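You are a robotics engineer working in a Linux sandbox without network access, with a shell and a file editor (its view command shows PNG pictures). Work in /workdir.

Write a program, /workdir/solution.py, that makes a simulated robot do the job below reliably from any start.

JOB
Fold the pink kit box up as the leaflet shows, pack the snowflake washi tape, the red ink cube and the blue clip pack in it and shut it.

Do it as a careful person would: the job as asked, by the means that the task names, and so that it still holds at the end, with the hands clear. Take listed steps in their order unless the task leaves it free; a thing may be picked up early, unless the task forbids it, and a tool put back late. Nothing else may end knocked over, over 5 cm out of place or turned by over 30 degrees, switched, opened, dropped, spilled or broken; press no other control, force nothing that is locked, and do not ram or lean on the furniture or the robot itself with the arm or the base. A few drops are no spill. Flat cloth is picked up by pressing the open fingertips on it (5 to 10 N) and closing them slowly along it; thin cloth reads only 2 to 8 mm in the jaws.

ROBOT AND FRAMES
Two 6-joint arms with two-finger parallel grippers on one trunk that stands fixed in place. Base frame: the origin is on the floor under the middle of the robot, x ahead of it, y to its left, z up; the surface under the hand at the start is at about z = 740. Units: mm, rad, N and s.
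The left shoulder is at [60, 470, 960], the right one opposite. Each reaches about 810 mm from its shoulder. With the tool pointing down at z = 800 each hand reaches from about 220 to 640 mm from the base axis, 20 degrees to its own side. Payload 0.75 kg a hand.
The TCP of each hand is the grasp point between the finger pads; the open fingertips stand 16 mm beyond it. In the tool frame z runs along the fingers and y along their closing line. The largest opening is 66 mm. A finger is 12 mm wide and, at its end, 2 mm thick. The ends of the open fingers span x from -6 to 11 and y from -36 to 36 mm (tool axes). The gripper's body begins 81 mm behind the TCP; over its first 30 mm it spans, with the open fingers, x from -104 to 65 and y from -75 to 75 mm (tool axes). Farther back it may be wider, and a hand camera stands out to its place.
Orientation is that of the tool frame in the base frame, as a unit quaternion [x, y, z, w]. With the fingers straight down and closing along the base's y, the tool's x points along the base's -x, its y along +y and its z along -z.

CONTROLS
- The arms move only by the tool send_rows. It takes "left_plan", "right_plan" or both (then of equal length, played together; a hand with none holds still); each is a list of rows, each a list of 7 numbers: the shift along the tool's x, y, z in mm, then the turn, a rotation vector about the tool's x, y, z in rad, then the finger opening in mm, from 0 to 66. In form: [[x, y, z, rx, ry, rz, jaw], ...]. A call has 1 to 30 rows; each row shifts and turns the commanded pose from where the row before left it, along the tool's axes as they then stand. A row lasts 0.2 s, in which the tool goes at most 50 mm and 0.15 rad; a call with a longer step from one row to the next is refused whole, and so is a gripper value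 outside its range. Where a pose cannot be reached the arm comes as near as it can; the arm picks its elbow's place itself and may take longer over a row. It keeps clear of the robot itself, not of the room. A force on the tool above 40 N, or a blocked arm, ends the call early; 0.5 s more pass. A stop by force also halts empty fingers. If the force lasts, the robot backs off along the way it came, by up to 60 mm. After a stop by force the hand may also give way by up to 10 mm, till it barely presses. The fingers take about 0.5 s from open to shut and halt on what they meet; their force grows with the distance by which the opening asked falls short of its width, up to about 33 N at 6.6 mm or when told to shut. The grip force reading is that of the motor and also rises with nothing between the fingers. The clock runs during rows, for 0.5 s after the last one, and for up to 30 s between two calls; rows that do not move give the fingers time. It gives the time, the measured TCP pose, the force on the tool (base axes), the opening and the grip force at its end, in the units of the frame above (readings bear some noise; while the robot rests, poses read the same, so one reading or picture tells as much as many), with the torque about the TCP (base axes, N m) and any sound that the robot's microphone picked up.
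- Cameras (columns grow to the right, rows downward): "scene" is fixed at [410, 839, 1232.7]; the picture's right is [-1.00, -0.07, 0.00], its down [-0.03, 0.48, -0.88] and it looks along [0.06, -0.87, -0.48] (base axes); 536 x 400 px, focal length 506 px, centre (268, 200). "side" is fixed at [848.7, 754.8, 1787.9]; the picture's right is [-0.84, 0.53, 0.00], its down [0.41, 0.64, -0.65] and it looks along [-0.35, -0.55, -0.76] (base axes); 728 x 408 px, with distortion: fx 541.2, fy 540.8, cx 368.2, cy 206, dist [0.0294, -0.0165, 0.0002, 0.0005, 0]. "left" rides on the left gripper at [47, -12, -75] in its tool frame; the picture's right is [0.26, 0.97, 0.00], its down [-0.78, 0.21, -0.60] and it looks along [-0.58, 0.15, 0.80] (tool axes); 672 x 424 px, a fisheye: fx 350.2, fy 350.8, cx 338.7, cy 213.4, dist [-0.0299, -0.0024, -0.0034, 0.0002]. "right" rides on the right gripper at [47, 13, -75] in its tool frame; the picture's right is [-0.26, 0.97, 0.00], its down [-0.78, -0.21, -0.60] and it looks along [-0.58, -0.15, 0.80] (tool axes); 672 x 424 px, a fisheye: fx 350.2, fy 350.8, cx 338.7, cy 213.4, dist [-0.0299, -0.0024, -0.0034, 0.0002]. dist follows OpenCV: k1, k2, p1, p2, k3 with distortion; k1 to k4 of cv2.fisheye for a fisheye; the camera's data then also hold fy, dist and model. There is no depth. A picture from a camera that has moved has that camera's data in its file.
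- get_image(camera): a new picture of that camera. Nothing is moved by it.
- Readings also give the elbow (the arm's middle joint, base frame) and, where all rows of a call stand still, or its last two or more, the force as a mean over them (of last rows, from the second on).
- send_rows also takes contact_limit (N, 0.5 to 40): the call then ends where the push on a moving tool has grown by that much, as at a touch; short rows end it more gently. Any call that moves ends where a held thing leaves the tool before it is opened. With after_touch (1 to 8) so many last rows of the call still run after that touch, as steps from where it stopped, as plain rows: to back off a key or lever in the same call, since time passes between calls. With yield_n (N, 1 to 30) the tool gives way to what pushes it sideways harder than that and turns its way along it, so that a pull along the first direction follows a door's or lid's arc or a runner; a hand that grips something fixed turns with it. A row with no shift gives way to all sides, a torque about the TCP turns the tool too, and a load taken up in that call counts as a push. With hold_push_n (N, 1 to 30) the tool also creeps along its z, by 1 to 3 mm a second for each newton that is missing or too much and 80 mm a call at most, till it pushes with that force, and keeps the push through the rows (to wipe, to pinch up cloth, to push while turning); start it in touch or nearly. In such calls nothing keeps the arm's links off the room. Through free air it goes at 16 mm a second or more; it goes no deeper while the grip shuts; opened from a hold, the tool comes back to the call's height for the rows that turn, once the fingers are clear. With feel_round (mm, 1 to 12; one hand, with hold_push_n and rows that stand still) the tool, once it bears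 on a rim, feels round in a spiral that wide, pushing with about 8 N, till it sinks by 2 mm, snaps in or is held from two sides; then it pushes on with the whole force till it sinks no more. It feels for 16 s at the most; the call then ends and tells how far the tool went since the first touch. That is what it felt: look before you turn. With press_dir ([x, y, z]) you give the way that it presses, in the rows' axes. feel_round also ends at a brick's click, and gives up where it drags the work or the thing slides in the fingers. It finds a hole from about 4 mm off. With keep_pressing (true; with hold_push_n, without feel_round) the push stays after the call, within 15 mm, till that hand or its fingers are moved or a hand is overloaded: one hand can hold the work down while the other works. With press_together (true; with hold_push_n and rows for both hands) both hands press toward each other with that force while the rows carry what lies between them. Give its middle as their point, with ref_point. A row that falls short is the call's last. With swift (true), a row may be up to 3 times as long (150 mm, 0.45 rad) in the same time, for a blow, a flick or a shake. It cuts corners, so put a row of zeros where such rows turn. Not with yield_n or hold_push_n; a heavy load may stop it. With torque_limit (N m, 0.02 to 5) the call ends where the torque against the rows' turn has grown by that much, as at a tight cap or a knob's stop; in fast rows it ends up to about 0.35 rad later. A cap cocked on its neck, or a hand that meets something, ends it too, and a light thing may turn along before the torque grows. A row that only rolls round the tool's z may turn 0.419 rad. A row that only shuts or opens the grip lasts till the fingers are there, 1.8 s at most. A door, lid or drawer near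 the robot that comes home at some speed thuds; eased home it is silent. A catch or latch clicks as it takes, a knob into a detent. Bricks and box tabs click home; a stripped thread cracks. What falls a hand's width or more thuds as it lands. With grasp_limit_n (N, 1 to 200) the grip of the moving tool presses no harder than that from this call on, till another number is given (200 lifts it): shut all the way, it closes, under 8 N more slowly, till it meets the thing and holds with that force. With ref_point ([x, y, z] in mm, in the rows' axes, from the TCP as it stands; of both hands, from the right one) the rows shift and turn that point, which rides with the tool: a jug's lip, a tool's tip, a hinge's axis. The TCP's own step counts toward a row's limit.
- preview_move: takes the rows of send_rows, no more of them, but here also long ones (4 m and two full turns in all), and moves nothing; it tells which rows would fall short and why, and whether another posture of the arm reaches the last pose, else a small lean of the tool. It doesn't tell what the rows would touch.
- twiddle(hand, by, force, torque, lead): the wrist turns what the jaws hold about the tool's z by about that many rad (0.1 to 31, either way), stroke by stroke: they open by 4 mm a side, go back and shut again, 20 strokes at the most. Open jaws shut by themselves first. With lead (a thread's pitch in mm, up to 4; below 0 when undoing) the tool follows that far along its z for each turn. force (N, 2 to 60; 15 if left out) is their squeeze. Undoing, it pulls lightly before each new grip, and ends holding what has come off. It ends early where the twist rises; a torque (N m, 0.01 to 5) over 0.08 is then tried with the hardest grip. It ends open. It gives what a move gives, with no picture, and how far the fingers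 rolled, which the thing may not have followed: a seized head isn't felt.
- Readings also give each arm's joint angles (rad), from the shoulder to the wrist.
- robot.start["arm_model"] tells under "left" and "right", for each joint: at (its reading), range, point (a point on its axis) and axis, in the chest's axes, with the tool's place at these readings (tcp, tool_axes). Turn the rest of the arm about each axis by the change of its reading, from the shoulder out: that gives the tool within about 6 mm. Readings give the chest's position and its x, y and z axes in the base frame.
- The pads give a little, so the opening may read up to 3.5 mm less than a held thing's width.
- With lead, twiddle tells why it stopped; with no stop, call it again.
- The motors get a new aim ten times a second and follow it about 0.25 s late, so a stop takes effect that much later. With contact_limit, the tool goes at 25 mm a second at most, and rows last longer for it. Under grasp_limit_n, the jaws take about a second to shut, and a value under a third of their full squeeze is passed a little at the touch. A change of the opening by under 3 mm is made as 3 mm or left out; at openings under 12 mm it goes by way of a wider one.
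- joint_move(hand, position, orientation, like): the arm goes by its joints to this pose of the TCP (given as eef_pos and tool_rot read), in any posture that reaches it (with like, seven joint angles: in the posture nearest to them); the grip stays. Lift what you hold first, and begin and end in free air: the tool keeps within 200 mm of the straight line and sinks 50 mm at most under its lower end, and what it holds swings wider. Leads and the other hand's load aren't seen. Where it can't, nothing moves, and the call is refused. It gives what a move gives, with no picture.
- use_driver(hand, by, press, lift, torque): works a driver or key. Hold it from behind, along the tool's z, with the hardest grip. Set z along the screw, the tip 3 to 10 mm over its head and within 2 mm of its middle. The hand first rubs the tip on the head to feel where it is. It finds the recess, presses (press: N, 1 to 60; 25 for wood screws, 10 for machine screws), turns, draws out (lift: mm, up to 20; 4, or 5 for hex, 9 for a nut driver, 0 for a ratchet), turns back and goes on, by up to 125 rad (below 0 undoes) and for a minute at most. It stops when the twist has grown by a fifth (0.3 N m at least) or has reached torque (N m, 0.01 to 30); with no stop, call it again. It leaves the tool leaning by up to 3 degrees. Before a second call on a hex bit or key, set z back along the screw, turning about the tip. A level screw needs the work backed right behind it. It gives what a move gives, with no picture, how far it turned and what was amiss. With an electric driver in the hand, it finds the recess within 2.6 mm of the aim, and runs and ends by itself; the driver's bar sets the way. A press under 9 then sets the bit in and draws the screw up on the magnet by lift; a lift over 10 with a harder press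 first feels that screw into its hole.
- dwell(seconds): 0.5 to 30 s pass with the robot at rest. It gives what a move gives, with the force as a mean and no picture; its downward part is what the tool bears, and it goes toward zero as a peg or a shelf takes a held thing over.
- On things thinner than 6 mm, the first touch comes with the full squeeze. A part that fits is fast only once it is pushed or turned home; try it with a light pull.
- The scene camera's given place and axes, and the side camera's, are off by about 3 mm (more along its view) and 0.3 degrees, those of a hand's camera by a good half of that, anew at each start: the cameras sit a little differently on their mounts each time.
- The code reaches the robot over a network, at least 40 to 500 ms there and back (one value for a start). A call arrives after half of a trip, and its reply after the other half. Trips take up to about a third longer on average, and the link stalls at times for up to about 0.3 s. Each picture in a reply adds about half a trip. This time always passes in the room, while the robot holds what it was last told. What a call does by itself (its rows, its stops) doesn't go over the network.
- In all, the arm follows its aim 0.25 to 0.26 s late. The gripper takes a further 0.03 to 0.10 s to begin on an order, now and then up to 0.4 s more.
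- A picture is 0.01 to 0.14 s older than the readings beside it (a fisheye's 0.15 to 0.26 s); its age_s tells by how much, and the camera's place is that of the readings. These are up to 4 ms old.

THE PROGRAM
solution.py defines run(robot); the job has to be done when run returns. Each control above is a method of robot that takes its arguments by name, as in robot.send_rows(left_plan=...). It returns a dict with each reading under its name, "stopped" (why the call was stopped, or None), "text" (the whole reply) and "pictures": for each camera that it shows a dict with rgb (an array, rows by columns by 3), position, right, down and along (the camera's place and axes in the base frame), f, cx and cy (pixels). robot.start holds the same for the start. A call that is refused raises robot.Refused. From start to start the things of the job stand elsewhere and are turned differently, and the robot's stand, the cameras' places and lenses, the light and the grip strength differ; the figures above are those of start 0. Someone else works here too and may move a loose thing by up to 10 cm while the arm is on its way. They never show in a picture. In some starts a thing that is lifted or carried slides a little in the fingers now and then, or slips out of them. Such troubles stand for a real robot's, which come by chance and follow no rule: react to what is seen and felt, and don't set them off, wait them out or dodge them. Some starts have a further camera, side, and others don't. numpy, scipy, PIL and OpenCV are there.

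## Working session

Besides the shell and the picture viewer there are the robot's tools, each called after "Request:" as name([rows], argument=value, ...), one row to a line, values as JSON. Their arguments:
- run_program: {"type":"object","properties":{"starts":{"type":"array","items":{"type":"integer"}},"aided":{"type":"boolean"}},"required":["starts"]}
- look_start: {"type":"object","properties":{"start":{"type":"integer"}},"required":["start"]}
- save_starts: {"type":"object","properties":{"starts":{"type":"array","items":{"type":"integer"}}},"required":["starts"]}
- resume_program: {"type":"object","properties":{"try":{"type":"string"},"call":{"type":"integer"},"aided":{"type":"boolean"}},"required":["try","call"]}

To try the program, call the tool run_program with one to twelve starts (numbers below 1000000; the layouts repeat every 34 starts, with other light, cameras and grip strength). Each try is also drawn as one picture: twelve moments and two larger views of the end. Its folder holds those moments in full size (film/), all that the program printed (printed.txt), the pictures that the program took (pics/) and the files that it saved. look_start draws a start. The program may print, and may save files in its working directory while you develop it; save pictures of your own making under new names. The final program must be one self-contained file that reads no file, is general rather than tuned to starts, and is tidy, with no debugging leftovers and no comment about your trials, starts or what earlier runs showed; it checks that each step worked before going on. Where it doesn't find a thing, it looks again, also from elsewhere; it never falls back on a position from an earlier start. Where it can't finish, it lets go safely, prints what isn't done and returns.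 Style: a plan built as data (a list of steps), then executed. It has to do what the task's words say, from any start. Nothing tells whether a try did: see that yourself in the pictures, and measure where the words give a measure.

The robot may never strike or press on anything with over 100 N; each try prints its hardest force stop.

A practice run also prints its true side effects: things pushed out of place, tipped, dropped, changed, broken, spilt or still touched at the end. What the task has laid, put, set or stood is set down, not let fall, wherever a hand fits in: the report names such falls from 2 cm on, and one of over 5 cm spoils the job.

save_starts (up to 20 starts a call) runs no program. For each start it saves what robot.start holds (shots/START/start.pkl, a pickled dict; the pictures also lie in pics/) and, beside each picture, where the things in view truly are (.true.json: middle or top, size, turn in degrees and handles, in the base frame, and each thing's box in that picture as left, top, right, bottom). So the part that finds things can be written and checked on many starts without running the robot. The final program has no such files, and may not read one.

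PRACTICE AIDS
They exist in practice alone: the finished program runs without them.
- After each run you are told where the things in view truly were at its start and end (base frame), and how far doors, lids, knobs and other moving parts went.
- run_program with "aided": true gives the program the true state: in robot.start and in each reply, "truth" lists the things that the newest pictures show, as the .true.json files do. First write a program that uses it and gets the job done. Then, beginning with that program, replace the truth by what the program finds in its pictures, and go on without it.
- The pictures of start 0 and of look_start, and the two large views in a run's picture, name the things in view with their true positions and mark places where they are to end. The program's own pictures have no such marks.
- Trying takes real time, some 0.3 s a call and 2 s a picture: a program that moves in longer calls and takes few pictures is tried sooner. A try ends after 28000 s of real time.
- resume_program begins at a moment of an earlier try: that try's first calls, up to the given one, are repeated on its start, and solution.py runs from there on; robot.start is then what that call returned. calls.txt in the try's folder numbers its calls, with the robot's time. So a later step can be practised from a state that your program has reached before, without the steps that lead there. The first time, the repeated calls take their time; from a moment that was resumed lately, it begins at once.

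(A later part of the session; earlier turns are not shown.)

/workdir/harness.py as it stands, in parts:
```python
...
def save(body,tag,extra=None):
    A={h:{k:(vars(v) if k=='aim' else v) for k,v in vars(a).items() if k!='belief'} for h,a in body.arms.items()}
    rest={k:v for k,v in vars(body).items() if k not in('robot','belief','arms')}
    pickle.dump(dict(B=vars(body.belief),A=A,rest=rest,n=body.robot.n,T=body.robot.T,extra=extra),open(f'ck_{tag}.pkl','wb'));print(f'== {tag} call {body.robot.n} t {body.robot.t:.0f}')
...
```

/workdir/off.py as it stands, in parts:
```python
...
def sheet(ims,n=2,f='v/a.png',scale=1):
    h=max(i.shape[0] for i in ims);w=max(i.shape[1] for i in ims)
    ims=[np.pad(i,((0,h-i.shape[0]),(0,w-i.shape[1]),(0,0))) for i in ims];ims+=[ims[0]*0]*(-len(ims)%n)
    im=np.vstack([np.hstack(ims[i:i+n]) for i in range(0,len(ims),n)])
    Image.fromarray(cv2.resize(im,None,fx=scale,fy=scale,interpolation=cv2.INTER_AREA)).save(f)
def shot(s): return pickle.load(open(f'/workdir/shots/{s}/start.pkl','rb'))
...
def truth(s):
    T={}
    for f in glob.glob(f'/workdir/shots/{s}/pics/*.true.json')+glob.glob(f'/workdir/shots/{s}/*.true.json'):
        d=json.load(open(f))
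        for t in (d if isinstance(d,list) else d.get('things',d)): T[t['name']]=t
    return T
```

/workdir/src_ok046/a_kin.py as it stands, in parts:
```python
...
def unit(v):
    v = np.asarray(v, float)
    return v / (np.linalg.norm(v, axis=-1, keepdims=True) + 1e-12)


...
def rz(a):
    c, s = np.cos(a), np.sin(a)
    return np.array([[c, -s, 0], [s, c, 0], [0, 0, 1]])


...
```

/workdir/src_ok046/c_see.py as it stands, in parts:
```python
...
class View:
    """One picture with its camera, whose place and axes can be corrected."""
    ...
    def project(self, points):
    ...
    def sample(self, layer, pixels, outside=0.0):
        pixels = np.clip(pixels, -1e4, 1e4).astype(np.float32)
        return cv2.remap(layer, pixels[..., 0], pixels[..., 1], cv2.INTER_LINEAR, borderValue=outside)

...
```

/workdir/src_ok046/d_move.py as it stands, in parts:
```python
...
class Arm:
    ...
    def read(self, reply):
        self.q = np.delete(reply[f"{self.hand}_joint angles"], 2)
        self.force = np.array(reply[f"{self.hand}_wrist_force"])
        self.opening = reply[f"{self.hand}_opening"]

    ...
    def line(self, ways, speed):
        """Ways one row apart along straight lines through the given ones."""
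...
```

```bash
cd /workdir && sed -n 271,520p src/f_skills.py
```

```text
            hand, path, place = self.plan_tow(goal)
            self.drag(hand, path)
            self.belief.expect_place(place, 8 + np.linalg.norm(path[-1].p - path[0].p) / 10)
            self.look(self.fixed_cameras[0])
            self.survey(hand, 0.5 * path[-1].p + 0.5 * self.at(0, 0, 0))
        raise Trouble("the box would not slide to its place")

    def plan_pair(self, crease, ways, spots, card, swept=np.zeros((0, 3)), tilts=(-38, -22, 0, 22, 38)):
        """The room, the hand and its attitude for work at a crease, and how the other hand holds the card down."""
        frames, plans = self.belief.frames(), []
        creases = [replace(crease, flip=flip, tilt=tilt).placed(frames) for flip in (1, -1) for tilt in tilts]
        options = [(room(hand, ways(c), card) - abs(c.tilt) / 8, hand, c) for hand in (HANDS if spots else ["left"]) for c in creases]
        for spare, hand, c in sorted(options, key=lambda option: -option[0])[:4]:
            if not spots:
                plans.append((room(hand, ways(c), card, [self.tray_hold()]) - abs(c.tilt) / 8, hand, c, self.tray_hold()))
            elif spare > -10:
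                rest, hold = self.best_hold(OTHER[hand], [self.at(x, y, CARD) for x, y in spots], 20, np.vstack([card, swept]), ways(c))
                plans.append((min(spare, rest), hand, c, hold))
        spare, hand, crease, hold = max(plans, key=lambda plan: plan[0], default=(-99, None, None, None))
        print('   plan', round(spare), hand, crease and (crease.name, crease.flip, crease.tilt))
        if spare < -8:
            raise Trouble("there is no room for both hands")
        return hand, crease, hold

    def take_up(self, hand, ready, hold):
        """Brings the hands to work: one waits and looks while the other holds the card down."""
        self.go(OTHER[hand], PARKED[OTHER[hand]])
        self.go(hand, ready)
        self.touch_down(OTHER[hand], hold)
        if not self.look(hand):
            raise Trouble("the box is not where it was")

    def let_up(self, hand):
        way = self.arms[hand].aim
        self.move(hand, way.moved(0), way.moved(12 * UP), speed=20)
        self.move(hand, way.moved(-70 * way.R[:, 2]), free=True)

    def find_edge(self, hand, crease, length, reach, force):
        """Sets a fingertip on the table beside a panel and slides it against the edge."""
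        arm = self.arms[hand]
        self.touch_down(hand, crease.placed(self.belief.frames()).beside(length))
        crease.origin += UP * np.clip((arm.pose[0] - arm.aim.p)[2], -3, 5)
        self.together(hand, *crease.against(reach, force), speed=20)

    def lift_edge(self, crease, length, force, last, spots):
        """Takes up a flat edge by friction and lays it down again, which starts a fold."""
        frames = self.belief.frames()
        points = card_points(frames) - crease.placed(frames).origin
        swept = points[points @ crease.out > 20] @ turn(np.cross(crease.out, UP) * np.radians(last)).T + crease.origin
        ways = lambda c: [c.beside(length), c.beside(length).moved(90 * UP)] + c.lifting(length, 0, last)[::-7]
        hand, crease, hold = self.plan_pair(crease, ways, spots, self.card(), swept)
        self.take_up(hand, crease.beside(length).moved(90 * UP), hold)
        arm = self.arms[hand]
        self.find_edge(hand, crease, length, length, force)
        crease.origin += crease.out * np.clip((arm.pose[0] - arm.aim.p) @ crease.out, -6, 6)
        lift = crease.lifting(length, force, last)
        self.together(hand, *lift)
        self.together(hand, *lift[:len(lift) // 3:-2])
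        self.together(hand, arm.aim.moved(10 * crease.out), arm.aim.moved(10 * crease.out + 40 * UP))
        self.let_up(OTHER[hand])
        self.go(hand, crease.beside(length).moved(90 * UP))
        self.belief.expect_place(self.belief.place, 4)
        self.belief.expect_fold(crease.name, 15, 10)
        self.look(hand, [{crease.name: a} for a in (3, 20)])

    def start_side(self, side):
        """Starts a side's fold: it is held flat while the rest of the blank is tilted up by its far edge."""
        opposite = self.belief.angles[f"{OTHER[side]} side"]
        length, force = 153 + 47.3 * cos(min(opposite, 16)), 7 if opposite < 4 else 3.5
        self.lift_edge(Crease(f"{side} side", back=True), length, force, 40, [(-96.5 * MIRROR[OTHER[side]], 0)])

    def fold_up(self, name, length, last, spots):
        """Sweeps a panel that stands off the table over to an angle and holds it there till the crease has set."""
        ways = lambda c: [c.beside(length), c.beside(length).moved(90 * UP)] + c.sweeping(length, 0, 40, last)[::-5]
        hand, crease, hold = self.plan_pair(Crease(name), ways, spots, self.card([name]),
                                            self.swept({name: last}, {name: 0.8 * last}))
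        self.take_up(hand, crease.beside(length).moved((length + 43) * UP), hold)
        angle = self.belief.angles[name]
        crease.placed(self.belief.frames())
        if angle < 30:
            self.find_edge(hand, crease, length, length * cos(min(angle, 16)), 7 * 47 / length)
            sweep = crease.sweeping(length, 7 * 47 / length, angle, last)
        else:
            sweep = crease.sweeping(length, 0, angle - 10, last)
            self.move(hand, sweep[0].moved(8 * crease.out + 40 * UP), sweep[0].moved(8 * crease.out))
        self.together(hand, *sweep)
        self.wait(6)
        self.together(hand, *[way.moved(0) for way in crease.sweeping(length, 0, last / 2, last)[::-3]])
        way = self.arms[hand].aim
        self.together(hand, way.moved(8 * crease.out), way.moved(8 * crease.out + 50 * UP),
                      crease.beside(length).moved((length + 43) * UP))
        self.belief.expect_fold(name, 0.6 * last, 15)
        self.look(hand, [{name: a} for a in (5, 25, 50, 80, 105)])
        self.let_up(OTHER[hand])

    def turn_round(self, name, radius, height, last, spots, tilts, upright=None):
        """Pinches a panel along its crease and turns it, while the other hand holds the box down."""
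        first, true = self.belief.angles[name], lambda c: replace(c).placed(self.belief.frames())
        held = lambda c: replace(c).placed(panel_frames(self.belief.place, {**self.belief.angles, **(upright or {})}))
        turning = lambda c, first, last, n: [held(c).pinching(radius, a, height) for a in np.linspace(first, last, n)]
        off = lambda way, distance, jaw: way.moved(-distance * way.R[:, 2], jaw=jaw)
        astride = lambda c: true(c).pinching(radius, first, height, 32)
        ways = lambda c: [off(astride(replace(c, tilt=c.tilt / 2)), 75, WIDE), off(astride(c), 30, 32)] + turning(c, first, last, 7)
        hand, crease, hold = self.plan_pair(Crease(name), ways, spots, self.card([PANELS[name][0]]), self.card(), tilts)
        self.take_up(hand, ways(crease)[0], hold)
        turns = turning(crease, first, last, 20)
        self.move(hand, off(astride(crease), 30, 32), astride(crease), speed=60, free=True)
        self.move(hand, turns[0].moved(0, jaw=12), turns[0], turns[0], turns[0])
        self.move(hand, *turns)
        self.wait(5)
        self.move(hand, *turning(crease, last, 0.6 * last, 9))
        way = self.arms[hand].aim
        self.move(hand, off(way, 0, 26), off(way, 0, 26), off(way, 40, 26), off(way, 75, WIDE), free=True)
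        self.let_up(OTHER[hand])
        self.belief.expect_fold(name, 0.59 * last, 1.5)

    def fold_ear(self, name):
        side, end = PANELS[name][0], np.sign(PANELS[name][1][1])
        self.turn_round(name, 42, 2, 146, [(0, -end * y) for y in (45, 90, 135)], (-12, 0, 12), {side: 90})
        self.belief.expect_fold(side, self.belief.angles[side], 3)

    def fold_wing(self, name):
        self.turn_round(name, 32, 28, 145, (), (26, 32))
        self.belief.expect_fold("back wall", self.belief.angles["back wall"], 3)

    def fold_flap(self, last):
        """Pinches the flap and bends it while the lid is drawn back."""
        def pinch(c, back, fold, jaw=0.0):
            angles = self.belief.angles
            c = replace(c).placed(panel_frames(self.belief.place, {**angles, **{n: angles[n] - back for n in ("back wall", "lid")}}))
            return replace(c.finger(c.point(17, fold, 0), pitch=fold, gap=0), jaw=jaw)
        off = lambda way, jaw: way.moved(-70 * way.R[:, 2], jaw=jaw)
        start = lambda: (0, self.belief.angles["lid flap"])
        back = (self.belief.angles["back wall"] + self.belief.angles["lid"] - 36) / 2
        bending = lambda c: [pinch(c, *folds) for folds in np.linspace(start(), (back, last), 8)]
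        ways = lambda c: [off(bending(c)[0], WIDE)] + bending(c)
        hand, crease, hold = self.plan_pair(Crease("lid flap"), ways, (), self.card(["lid flap", "lid"]), self.card())
        self.take_up(hand, ways(crease)[0], hold)
        self.move(hand, pinch(crease, *start(), 36), speed=80, free=True)
        self.move(hand, *bending(crease)[:1] * 3)
        self.move(hand, *bending(crease), speed=60)
        self.wait(5)
        eased = pinch(crease, back, 0.56 * last)
        raised = replace(pinch(crease, 2, 0.56 * last, 40), R=eased.R)
        self.move(hand, pinch(crease, back, 0.8 * last), eased, eased.moved(0, jaw=40), eased.moved(0, jaw=40), raised, speed=60)
        self.move(hand, off(raised, WIDE), free=True)
        self.let_up(OTHER[hand])
        for name in ("back wall", "lid"):
            self.belief.expect_fold(name, self.belief.angles[name] - 3, 4)
        self.belief.expect_fold("lid flap", 0.56 * last, 6)
        self.go(hand, PARKED[hand])
        self.survey(OTHER[hand], self.at(0, 80, 90))

    def crease_wall_top(self):
        """Pinches the inner wall and bends it on the front wall, which gives way outward meanwhile."""
        wall = self.belief.angles["front wall"]
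        ways = lambda c: [c.creasing(*folds) for folds in np.linspace((wall, 0), (12, 98), 8)]
        near = lambda c: c.creasing(wall, 0, WIDE).moved(80 * c.ray(wall))
        hand, crease, hold = self.plan_pair(Crease("front wall"), lambda c: [near(c)] + ways(c), [(0, 92), (0, 135)], self.card(["front wall"]))
        self.take_up(hand, near(crease), hold)
        wall = self.belief.angles["front wall"]
        self.move(hand, crease.placed(self.belief.frames()).creasing(wall, 0, 36), speed=80, free=True)
        self.move(hand, *[crease.creasing(wall, 0)] * 3)
        self.move(hand, *ways(crease), speed=50)
        self.wait(5)
        self.move(hand, crease.creasing(25, 80), crease.creasing(32, 55), speed=50)
        self.move(hand, *[crease.creasing(32, 55, 36)] * 2, crease.creasing(32, 55, WIDE).moved(80 * UP))
        for name, angle in (("front wall", 35), ("wall top", 48), ("inner wall", 4)):
            self.belief.expect_fold(name, angle, 8)
        self.let_up(OTHER[hand])
        self.survey(hand, self.at(0, -80, 30))

    def roll_over(self):
        """Rolls the inner wall over the front wall and the ears, and pinches it till its tabs click."""
        angles = self.belief.angles
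        ways = lambda c: c.rolling(angles["front wall"], angles["wall top"] + angles["inner wall"])
        hand, crease, hold = self.plan_pair(Crease("front wall"), lambda c: ways(c)[::-4], [(0, 92)],
                                            self.card(["front wall", "left front ear", "right front ear"]))
        self.take_up(hand, ways(crease)[0].moved(20 * crease.out + 40 * UP), hold)
        roll = ways(crease.placed(self.belief.frames()))
        self.move(hand, roll[0].moved(10 * crease.out), roll[0].moved(0), free=True)
        self.move(hand, *roll[:18])
        for i in range(18, 39, 7):
            self.move(hand, *roll[i:i + 7])
        for _ in range(3):
            self.move(hand, *[crease.clicking(pitch) for pitch in (91, 88, 85, 82, 80)])
            self.move(hand, *[crease.clicking(pitch) for pitch in (84, 88, 92, 94, 90)])
            if self.arms[hand].opening < 11:
                break
        self.move(hand, *[crease.clicking(90, 30)] * 2, crease.clicking(90, 30).moved(80 * UP), free=True)
        self.let_up(OTHER[hand])
        for name, angle in LOCKED.items():
            self.belief.expect_fold(name, angle, 0.5)
        self.survey(hand, self.at(0, -40, 30))

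    def swing_lid(self, last):
        """Holds the tray, stands the back wall up and pushes the lid over to an angle."""
        ways = lambda c: c.swinging(self.belief.angles["back wall"], self.belief.angles["lid"], last)
        ready = lambda c: ways(c)[0].moved(-50 * ways(c)[0].R[:, 2] + 30 * UP)
        hand, crease, hold = self.plan_pair(Crease("back wall"), lambda c: [ready(c)] + ways(c)[::3] + [c.shutting(91, 88).moved(5 * UP)], (), self.card(["back wall"]), tilts=(0,))
        self.take_up(hand, ready(crease), hold)
        swing = ways(crease.placed(self.belief.frames()))
        self.move(hand, swing[0].moved(0), free=True)
        self.together(hand, *swing[:7], speed=60)
        self.together(hand, *swing[7:13], speed=60)
        self.together(hand, *swing[13:], speed=60)
        return crease, swing

    def stand_back_wall(self):
        """Sets the back wall's crease fully and starts the lid's, so that the lid comes to rest nearly upright."""
        crease, swing = self.swing_lid(58)
        self.wait(6)
        self.move("left", *[way.moved(0) for way in swing[:1:-1]], swing[2].moved(50 * crease.out + 30 * UP))
        self.let_up("right")
        self.belief.expect_fold("back wall", 48, 4)
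        self.belief.expect_fold("lid", 28, 6)
        self.survey("right", self.at(0, 80, 70))

    def shut_lid(self):
        """Swings the lid down, tucks its flap in behind the front wall and presses it home."""
        crease, _ = self.swing_lid(56)
        flap = self.belief.angles["lid flap"]
        self.let_up("right")
        self.move("left", crease.shutting(91, 65), speed=30)
        tuck = [crease.on_flap(65, a, 28) for a in np.linspace(flap - 8, 108, 8)]
        self.move("right", tuck[0].moved(-25 * crease.out + 10 * UP), tuck[0].moved(0), free=True)
        self.move("right", *tuck, speed=30)
        for lids in ((66, 67, 68, 69), (70, 71, 72, 73), (74, 75, 76, 77)):
            self.play({"left": [crease.shutting(91, a) for a in lids],
                       "right": [crease.on_flap(a, np.interp(a, (70, 77), (108, 102)), np.interp(a, (65, 77), (28, 16))) for a in lids]})
        way = self.arms["right"].aim
        self.move("right", way.moved(-30 * crease.out + 5 * UP), way.moved(-30 * crease.out + 40 * UP))
        self.move("left", *[crease.shutting(91, a) for a in (80, 84, 88)], speed=30)
        press = crease.from_front(self.at(0, -35, 55), -10 * UP, 30)
        self.move("right", press.moved(35 * UP), press.moved(5 * UP))
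        self.move("right", press, press, press, speed=20)
        self.let_up("left")
        self.let_up("right")
```

```bash
cd /workdir && cat harness.py dry.py off.py x3.py x4.py build.sh; cat t19.py
```

```text
# ================= dev harness
import pickle,os
np.set_printoptions(precision=1,suppress=True,linewidth=200)
def _short(n): return 'flap' if n=='lid flap' else 'lid' if n=='lid' else ''.join(w[0] for w in n.split())
LAST={}
class Spy:
    def __init__(s,robot,n=0): s.r=robot;s.start=robot.start;s.Refused=robot.Refused;s.n=n;s.T={};s.t=0;s.note(robot.start)
    def note(s,r):
        s.t=r.get('t',s.t);s.last=r
        for t in r.get('truth',[]): s.T[t['name'].replace('pink kit box ','')]=t
    def __getattr__(s,name):
        f=getattr(s.r,name)
        def g(**k):
            s.n+=1;r=f(**k);s.note(r)
            extra=[l for l in r['text'].split('\n') if not l.startswith(('left_','right_','t:','chest','truth'))and l.strip()]
            if name!='get_image' and (r['stopped'] or any(w in ' '.join(extra) for w in('short','ound','click','commanded','heard'))): print('   !',s.n,' | '.join(e for e in extra if 'joints allow' not in e)[:230])
            return r
        return g
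def show(body,tag,hand=None):
    s=body.robot;b=s.T.get('pink kit box');B=body.belief;o=f"{s.n} {tag}"
    if b: o+=f" {b['centre'][0]:.0f},{b['centre'][1]:.0f},{b['yaw']:.0f} "+(f"z{b['centre'][2]-741:.0f} t{b['tilt']} " if b['centre'][2]>742.5 else '')+' '.join(f"{_short(n)}={t['now']:.0f}" for n,t in s.T.items() if 'now' in t and abs(t['now']-LAST.get(n,0))>0.9)
    LAST.update({n:t['now'] for n,t in s.T.items() if 'now' in t and abs(t['now']-LAST.get(n,0))>0.9})
    if hand:
        a=body.arms[hand];R=rz(B.place[2]);f=lambda v:','.join(f'{x:.0f}' for x in v);o+=f" |@{f(R.T@(a.pose[0]-[*B.place[:2],740]))} e {f(R.T@(a.pose[0]-a.aim.p))} F {f(R.T@a.force)} o{a.opening}"
    print(o)
def overlay(v,frames,span=4):
    im=v.rgb.copy();i,p,_,_=visible_edges(frames,v.eye)
    for u in v.project(p):
        if abs(u).max()<2000: cv2.circle(im,tuple((u*8).astype(int)),7,(0,0,255),-1,cv2.LINE_AA,3)
    i,p,m,g,n=v.card_edges(frames,span)
    for u,mm in zip(v.project(p),m): cv2.circle(im,tuple((u*8).astype(int)),8,(0,200,0) if abs(mm)<1.5 else (255,120,0),-1,cv2.LINE_AA,3)
    return im
_update=Belief.update;SPY=[None]
def _upd(B,view,guesses=({},)):
    pre=(B.x.copy(),B.P.copy());ok=_update(B,view,guesses);s=SPY[0];n=s.n
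    pickle.dump(dict(camera=view.camera,pic=view.data,x=pre[0],P=pre[1],mounts=B.mounts,guesses=guesses,T=dict(s.T)),open(f'look_{n:03d}.pkl','wb'))
    cv2.imwrite(f'ov_{n:03d}_{view.camera}.jpg',overlay(view,B.frames())[...,::-1])
    bad=' '.join(f"{_short(k)}={a:.0f}"+(f"/{s.T[k]['now']:.0f}" if k in s.T else '') for k,a in B.angles.items() if (abs(a-s.T[k]['now'])>3.5 if k in s.T else abs(a)>3))
    print(f"   look {n} {view.camera} {'ok' if ok else 'FAIL'} {B.quality} {B.place*[1,1,57.3]} {bad}");return ok
Belief.update=_upd
def save(body,tag,extra=None):
    A={h:{k:(vars(v) if k=='aim' else v) for k,v in vars(a).items() if k!='belief'} for h,a in body.arms.items()}
    rest={k:v for k,v in vars(body).items() if k not in('robot','belief','arms')}
    pickle.dump(dict(B=vars(body.belief),A=A,rest=rest,n=body.robot.n,T=body.robot.T,extra=extra),open(f'ck_{tag}.pkl','wb'));print(f'== {tag} call {body.robot.n} t {body.robot.t:.0f}')
def begin(robot,cls,ck=None):
    if not ck:
        SPY[0]=Spy(robot);return cls(SPY[0])
    d=pickle.load(open(ck,'rb'));b=cls.__new__(cls);vars(b).update(d['rest']);SPY[0]=b.robot=Spy(robot,d['n']);b.robot.T={**d['T'],**b.robot.T}
    b.belief=Belief.__new__(Belief);vars(b.belief).update(d['B']);b.arms={}
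    for h,v in d['A'].items():
        a=b.arms[h]=Arm.__new__(Arm);a.in_doubt=False;vars(a).update(v);a.aim=Way(**v['aim']);a.belief=b.belief
    return b

_take=Body.take;JL=[]
def _tk(b,reply):
    _take(b,reply)
    for h,a in b.arms.items(): JL.append((b.robot.n,h,a.q_command.copy(),a.q.copy(),a.sense.copy(),a.force.copy(),reply[h+'_wrist_torque'],a.aim.push.copy(),a.lag.copy()))
    pickle.dump(JL,open('joints.pkl','wb'))
Body.take=_tk
def rot(b,h):
    a=b.arms[h];print('      grip',b.robot.last[h+'_finger_force'],'rot',rz(b.belief.place[2]).T@np.degrees(rotvec(a.pose[1]@a.aim.R.T)))

import sys as _sys
_play=Body.play;AUTO=[True];QUIET={'touch_down','drag'}
def _pl(b,steps,free=False,**o):
    f=_sys._getframe(1)
    while f.f_code.co_name in('move','play','_pl','together','rise'): f=f.f_back
    try: _play(b,steps,free,**o)
    finally:
        if AUTO[0] and not free and f.f_code.co_name=='inch':
            a=b.arms[list(steps)[0]];T=b.robot.T;n=max((n for n in T if 'now' in T[n]),key=lambda n:abs(T[n]['now']-LAST.get(n,0)));print(f"{T[n]['now']:.0f}/{a.pose[0][2]-740:.0f}",end=' ')
        elif AUTO[0] and not free and f.f_code.co_name not in QUIET: show(b,f"{f.f_code.co_name[:9]}:{f.f_lineno} {list(steps)[0][0]}",list(steps)[0])
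Body.play=_pl
"dry run of run() in an x-file: perfect arms, no pictures"
from off import *
class FakeRobot:
    n=0;T={};t=0
def begin(robot,cls,ck):
    d=pickle.load(open(ck,'rb'));b=cls.__new__(cls);vars(b).update(d['rest']);b.robot=FakeRobot()
    b.belief=Belief.__new__(Belief);vars(b.belief).update(d['B']);b.arms={}
    for h,v in d['A'].items():
        a=b.arms[h]=Arm.__new__(Arm);a.in_doubt=False;vars(a).update(v);a.aim=Way(**v['aim']);a.belief=b.belief
    return b
def _play(b,steps,free=False,**o):
    for h,ways in steps.items():
        a=b.arms[h];s=strain(h,ways)
        if s>0.03: print('   STRAIN',h,round(s,2),sys._getframe(2).f_code.co_name,sys._getframe(2).f_lineno)
        for w in ways: a.rows_to(w)
        a.q=a.q_aim.copy();a.opening=max(a.aim.jaw,2.0)
Body.play=_play;Body.picture=None;Body.wait=lambda b,s:None;Body.look=lambda b,c,g=None:True
QUIET=set();AUTO=[0]
def save(*a):pass
def show(*a):pass
if __name__=='__main__':
    exec(open(sys.argv[1]).read());t=time.time();run(None);print('dry ok',round(time.time()-t,1))
"offline helpers"
import glob,pickle,json,sys,time
for f in sorted(glob.glob('/workdir/src/*.py')): exec(compile(open(f).read(),f,'exec'))
from PIL import Image
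np.set_printoptions(precision=2,suppress=True,linewidth=200)
FLAT={n:0. for n in HINGES}
def draw(v,frames,span=4):
    im=v.rgb.copy();i,p,_,_=visible_edges(frames,v.eye)
    for u in v.project(p):
        if abs(u).max()<2000: cv2.circle(im,tuple((u*8).astype(int)),7,(0,0,255),-1,cv2.LINE_AA,3)
    i,p,m,g,n=v.card_edges(frames,span)
    for u,mm in zip(v.project(p),m): cv2.circle(im,tuple((u*8).astype(int)),8,(0,200,0) if abs(mm)<1.5 else (255,120,0),-1,cv2.LINE_AA,3)
    return im
def sheet(ims,n=2,f='v/a.png',scale=1):
    h=max(i.shape[0] for i in ims);w=max(i.shape[1] for i in ims)
    ims=[np.pad(i,((0,h-i.shape[0]),(0,w-i.shape[1]),(0,0))) for i in ims];ims+=[ims[0]*0]*(-len(ims)%n)
    im=np.vstack([np.hstack(ims[i:i+n]) for i in range(0,len(ims),n)])
    Image.fromarray(cv2.resize(im,None,fx=scale,fy=scale,interpolation=cv2.INTER_AREA)).save(f)
def shot(s): return pickle.load(open(f'/workdir/shots/{s}/start.pkl','rb'))
def mounts_of(st):
    M={}
    for h in HANDS:
        v=View(h,st['pictures'][h]);R=Rotation.from_quat(st[h+'_tool_rot']).as_matrix();p=np.array(st[h+'_eef_pos'])+R@TIPS
        M[h]=(R.T@(v.eye-p),R.T@v.axes)
    return M
def truth(s):
    T={}
    for f in glob.glob(f'/workdir/shots/{s}/pics/*.true.json')+glob.glob(f'/workdir/shots/{s}/*.true.json'):
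        d=json.load(open(f))
        for t in (d if isinstance(d,list) else d.get('things',d)): T[t['name']]=t
    return T
FORCES=[10,15,6,10,15,6]
def truth_board(b):
    g=b.robot.T['goods board'];c=np.array([*g['centre'][:2],748.]);R=rz(np.radians(g['yaw']))
    p=min([c+R@[s*45,0,0] for s in(1,-1)],key=lambda p:p[1]);top=c[1]+60*abs(R[1,0])+120*abs(R[1,1])
    b.drag('right',p,p+[0,-200-top,0],15)
def run(robot):
    b=begin(robot,Worker);B=b.belief;AUTO[0]=False
    B.expect_place(search_box([View(c,robot.start['pictures'][c]) for c in b.fixed_cameras],B.angles,np.array([400,180.]))[1],8)
    for h in('right','left'): b.jump(h,PARKED[h])
    b.calibrate('right',b.at(0,-50,0));truth_board(b);b.go('right',PARKED['right'])
    b.calibrate('left',b.at(0,0,0))
    b.bring_box(435,60,0);save(b,'s1')
    for h in HANDS: print(b.arms[h].lag.T*1000)
    AUTO[0]=True
    b.fold_up('left side',47.3,140,8,0,(90,110,125));save(b,'a')
def run(robot):
    b=begin(robot,Worker,'/workdir/runs/045_start29/ck_flap.pkl');B=b.belief;T=b.robot.T
    b.shut_lid();b.wait(5);show(b,'end');b.go('left',PARKED['left']);b.survey('right',b.at(0,0,50));b.wait(20);show(b,'end')
#!/bin/bash
cd /workdir; python - "$@" <<'P'
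import sys,glob
parts=[open(f).read().rstrip()+'\n' for f in sorted(glob.glob('src/*.py'))]
s='\n\n'.join(parts)+''.join('\n'+open(f).read() for f in sys.argv[1:])
open('solution.py','w').write(s);compile(s,'solution.py','exec');print(len(s.split('\n')),'lines')
P
from off import *
ims=[]
for s in range(34):
    st=shot(s);T=truth(s);a,m,b=(np.array(T[n]['centre'][:2]) for n in('snowflake washi tape','red ink cube','blue clip pack'))
    c=np.array([*(a+b+m)/3,748.]);yaw=np.arctan2(*(b-a)[::-1])-np.pi/2;R=rz(yaw);g=T.get('goods board')
    print(s,c[:2].round(),round(np.degrees(yaw)),g and (g['centre'][:2],g['yaw']),'top',round(c[1]+60*abs(R[1,0])+120*abs(R[1,1])),round(float(T['blue clip pack']['yaw']-np.degrees(yaw)+90)%180-90),T['pink kit box']['centre'][:2],T['pink kit box']['yaw'],'S'*('side' in st['pictures']))
    for cam in('scene','right'):
        v=View(cam,st['pictures'][cam]);u,w=np.meshgrid(np.arange(-80,80),np.arange(-135,135));P=np.stack([u,w,0*u+8],-1)@R.T+c
        ims.append(v.sample(v.rgb,v.project(P)))
sheet(ims,14,scale=0.6)
```

View /workdir/v/a.png

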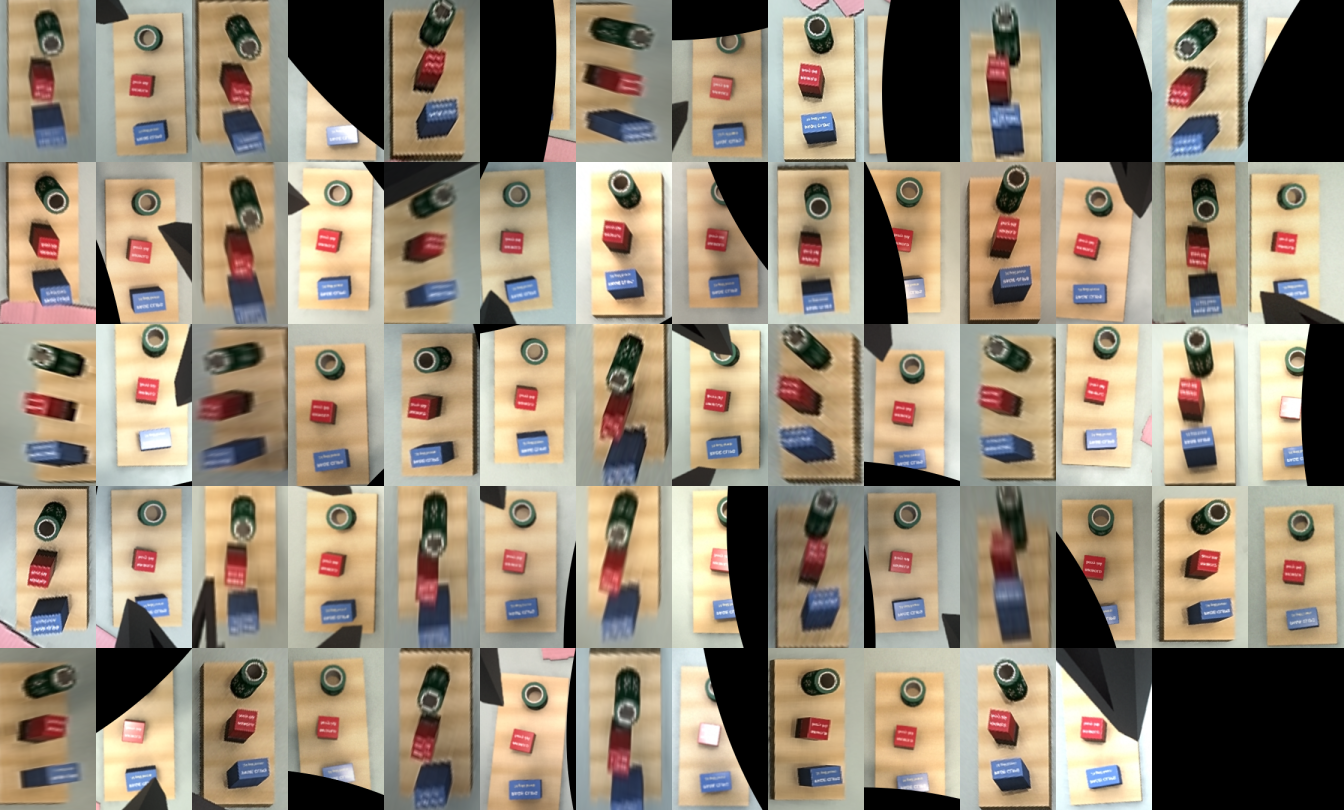

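```bash
cd /workdir && python t19.py | cut -c1-150; python - <<'E'
from off import *
ims=[]
for s in (0,1,2,3,4,5,6,7,10,13,16,29):
    st=shot(s);ims.append(cv2.resize(np.asarray(st['pictures']['scene']['rgb']),(536,400)))
sheet(ims,4,scale=0.75)
E
```

```text
0 [ 413. -179.] -169 ([413.0, -179.0], -169.0) top -49 -6 [431.0, 146.0] -51.0 S
1 [ 346. -272.] -143 None top -140 -6 [335.0, 33.0] -111.0 S
2 [ 332. -134.] -10 ([332.0, -134.0], -10.0) top -6 -6 [395.0, 121.0] -87.0 S
3 [ 364. -102.] -95 ([364.0, -102.0], -95.0) top -33 -6 [454.0, 199.0] 15.0 S
4 [ 339. -197.] -190 ([339.0, -197.0], 169.0) top -68 -7 [379.0, 106.0] -43.0 S
5 [ 297. -213.] 11 ([297.0, -213.0], 10.0) top -84 -7 [327.0, 109.0] -48.0 S
6 [ 346. -241.] -214 ([347.0, -242.0], 146.0) top -108 -6 [466.0, 82.0] -33.0 S
7 [ 400. -124.] 13 ([399.0, -125.0], 13.0) top 6 -6 [376.0, 136.0] -69.0 S
8 [ 404. -126.] -152 ([404.0, -126.0], -152.0) top 8 -6 [445.0, 199.0] 0.0 S
9 [357. -81.] -44 None top 48 -6 [387.0, 214.0] -103.0 S
10 [ 385. -149.] -164 ([385.0, -149.0], -164.0) top -17 -6 [389.0, 211.0] -100.0 S
11 [ 370. -150.] -3 ([370.0, -150.0], -3.0) top -28 -6 [384.0, 164.0] -56.0 S
12 [ 425. -138.] -229 ([425.0, -138.0], 131.0) top -14 -6 [406.0, 151.0] -40.0 S
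13 [428. -98.] -7 ([428.0, -97.0], -7.0) top 28 -6 [465.0, 305.0] 142.0 S
14 [374. -79.] -265 ([374.0, -80.0], 95.0) top -9 -6 [406.0, 180.0] -28.0 S
15 [ 417. -144.] -244 ([417.0, -144.0], 116.0) top -37 -6 [510.0, 273.0] -18.0 S
16 [365. -99.] -92 ([365.0, -98.0], -93.0) top -34 -7 [392.0, 213.0] -63.0 S
17 [350. -82.] -187 ([350.0, -82.0], 172.0) top 45 -7 [330.0, 228.0] -70.0 S
18 [ 389. -125.] 62 ([389.0, -126.0], 62.0) top -16 -6 [441.0, 252.0] -63.0 S
19 [409. -45.] 75 None top 44 -6 [411.0, 219.0] 7.0 S
20 [ 349. -115.] -190 ([350.0, -115.0], 170.0) top 14 -6 [377.0, 192.0] -84.0 S
21 [ 401. -107.] -31 ([401.0, -107.0], -31.0) top 27 -6 [405.0, 166.0] -86.0 S
22 [ 444. -138.] -175 ([445.0, -138.0], -175.0) top -13 -6 [438.0, 266.0] -59.0 S
23 [ 362. -103.] -201 ([363.0, -103.0], 158.0) top 31 -7 [341.0, 197.0] -97.0 S
24 [ 416. -190.] -182 ([416.0, -191.0], 178.0) top -68 -6 [441.0, 134.0] 0.0 S
25 [374. -66.] -4 ([374.0, -66.0], -4.0) top 58 -6 [371.0, 280.0] -90.0 S
26 [ 314. -141.] 9 ([314.0, -141.0], 9.0) top -13 -6 [446.0, 233.0] 32.0 S
27 [ 419. -197.] -263 ([419.0, -198.0], 97.0) top -124 -6 [465.0, 80.0] 15.0 S
28 [ 361. -168.] -62 ([361.0, -168.0], -62.0) top -59 -6 [410.0, 116.0] -32.0 S
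29 [ 404. -205.] 63 ([403.0, -205.0], 63.0) top -97 -6 [396.0, 140.0] -16.0 S
30 [ 421. -220.] -191 ([422.0, -220.0], 169.0) top -91 -6 [436.0, 112.0] -21.0 S
31 [ 334. -149.] -170 None top -21 -7 [326.0, 165.0] -85.0 S
32 [402. -77.] 71 ([402.0, -78.0], 71.0) top 18 -6 [379.0, 259.0] -106.0 S
33 [474. -14.] -208 ([474.0, -14.0], 152.0) top 120 -6 [430.0, 293.0] -99.0 S
```

View /workdir/v/a.png

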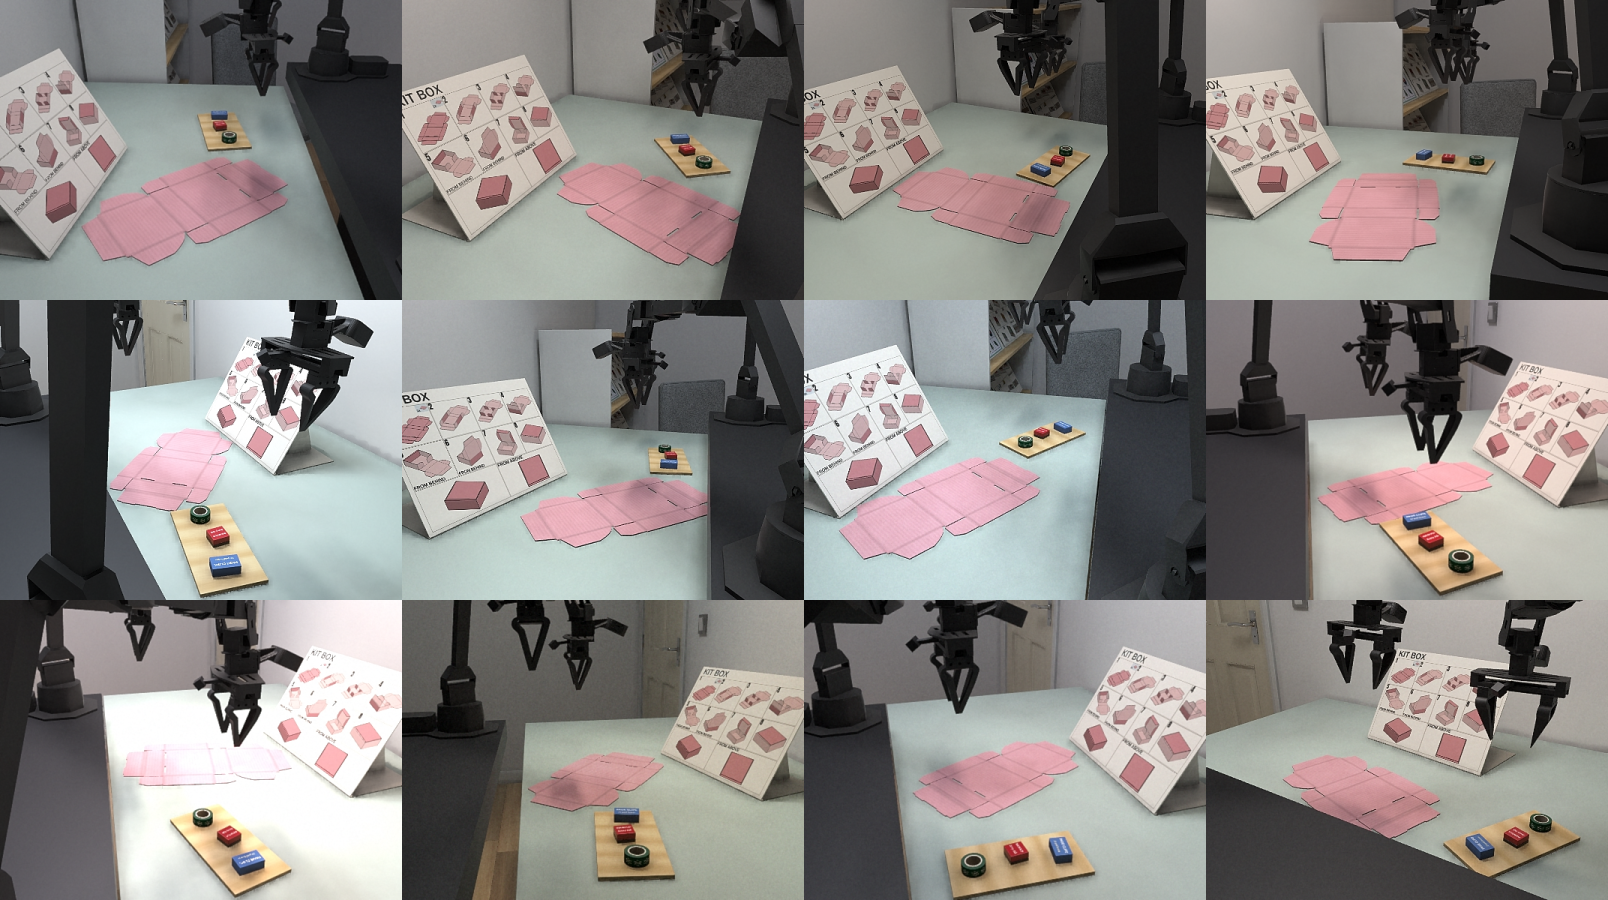

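```bash
cd /workdir
cat > t20.py <<'E'
from off import *
import collections
S=collections.defaultdict(list)
N={'snowflake washi tape':(42,42),'red ink cube':(34,34),'blue clip pack':(50,30)}
for s in range(34):
    st=shot(s);T=truth(s);a,m,b=(np.array(T[n]['centre'][:2]) for n in N)
    c=np.array([*(a+b+m)/3,748.]);R=rz(np.arctan2(*(b-a)[::-1])-np.pi/2)
    for cam in('scene','side'):
        v=View(cam,st['pictures'][cam])
        def add(k,P):
            uv=v.project(P)[None];x=v.sample(v.smooth,uv)[0];x=x[x.max(1)>12]
            if len(x): S[k].append(x)
        g=np.random.uniform(-1,1,(200,2))
        for n,sz in N.items():
            p=g*np.array(sz)/2*0.7
            if 'tape' in n: p=unit(g)*18
            add(n,np.c_[p,np.zeros(200)]@rz(np.radians(T[n]['yaw'])).T+[*T[n]['centre'][:2],762])
        add('board',np.c_[np.sign(g[:,0])*50,g[:,1]*110,np.zeros(200)]@R.T+c)
        B=T['pink kit box'];add('box',np.c_[g*60,np.zeros(200)]@rz(np.radians(B['yaw'])).T+[*B['centre'][:2],743])
        add('table',np.c_[g[:,0]*150+400,g[:,1]*400,np.full(200,740)])
import matplotlib;matplotlib.use('Agg');import matplotlib.pyplot as plt
f,ax=plt.subplots(1,2,figsize=(15,7))
for k,col in zip(['table','box','board',*N],['grey','pink','orange','g','r','b']):
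    x=np.concatenate(S[k])[::4]+8;ax[0].plot(np.log(x[:,0]/x[:,1]),np.log(x[:,2]/x[:,1]),'.',ms=2,color=col);ax[1].plot(np.log(x[:,0]/x[:,1]),x[:,1],'.',ms=2,color=col)
for a in ax:a.grid()
plt.tight_layout();plt.savefig('v/a.png',dpi=80)
E
python t20.py
```

```text
Traceback (most recent call last):
  File "/workdir/t20.py", line 21, in <module>
    import matplotlib;matplotlib.use('Agg');import matplotlib.pyplot as plt
    ^^^^^^^^^^^^^^^^^
ModuleNotFoundError: No module named 'matplotlib'
```

```bash
cd /workdir && python - <<'E'
s=open('t20.py').read();s=s[:s.index('import matplotlib')]
s+='''
im=np.full((600,1200,3),255,np.uint8)
for t in np.arange(-1.5,2.1,0.5):
    x=int(250+t*180);cv2.line(im,(x,0),(x,600),(0,0,0) if t==0 else (210,)*3);cv2.line(im,(x+600,0),(x+600,600),(0,0,0) if t==0 else (210,)*3);y=int(350-t*300);cv2.line(im,(0,y),(600,y),(0,0,0) if t==0 else (210,)*3)
for k,col in zip(['table','box','board',*N],[(120,120,120),(255,100,220),(255,160,0),(0,150,0),(220,0,0),(0,0,255)]):
    x=np.concatenate(S[k])[::3]+8;u=np.clip(250+180*np.log(x[:,0]/x[:,1]),0,599).astype(int)
    im[np.clip(350-300*np.log(x[:,2]/x[:,1]),0,599).astype(int),u]=col;im[np.clip(599-2*x[:,1],0,599).astype(int),u+600]=col
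Image.fromarray(im).save('v/a.png')
'''
open('t20.py','w').write(s)
E
python t20.py
```

```text
(no output)
```

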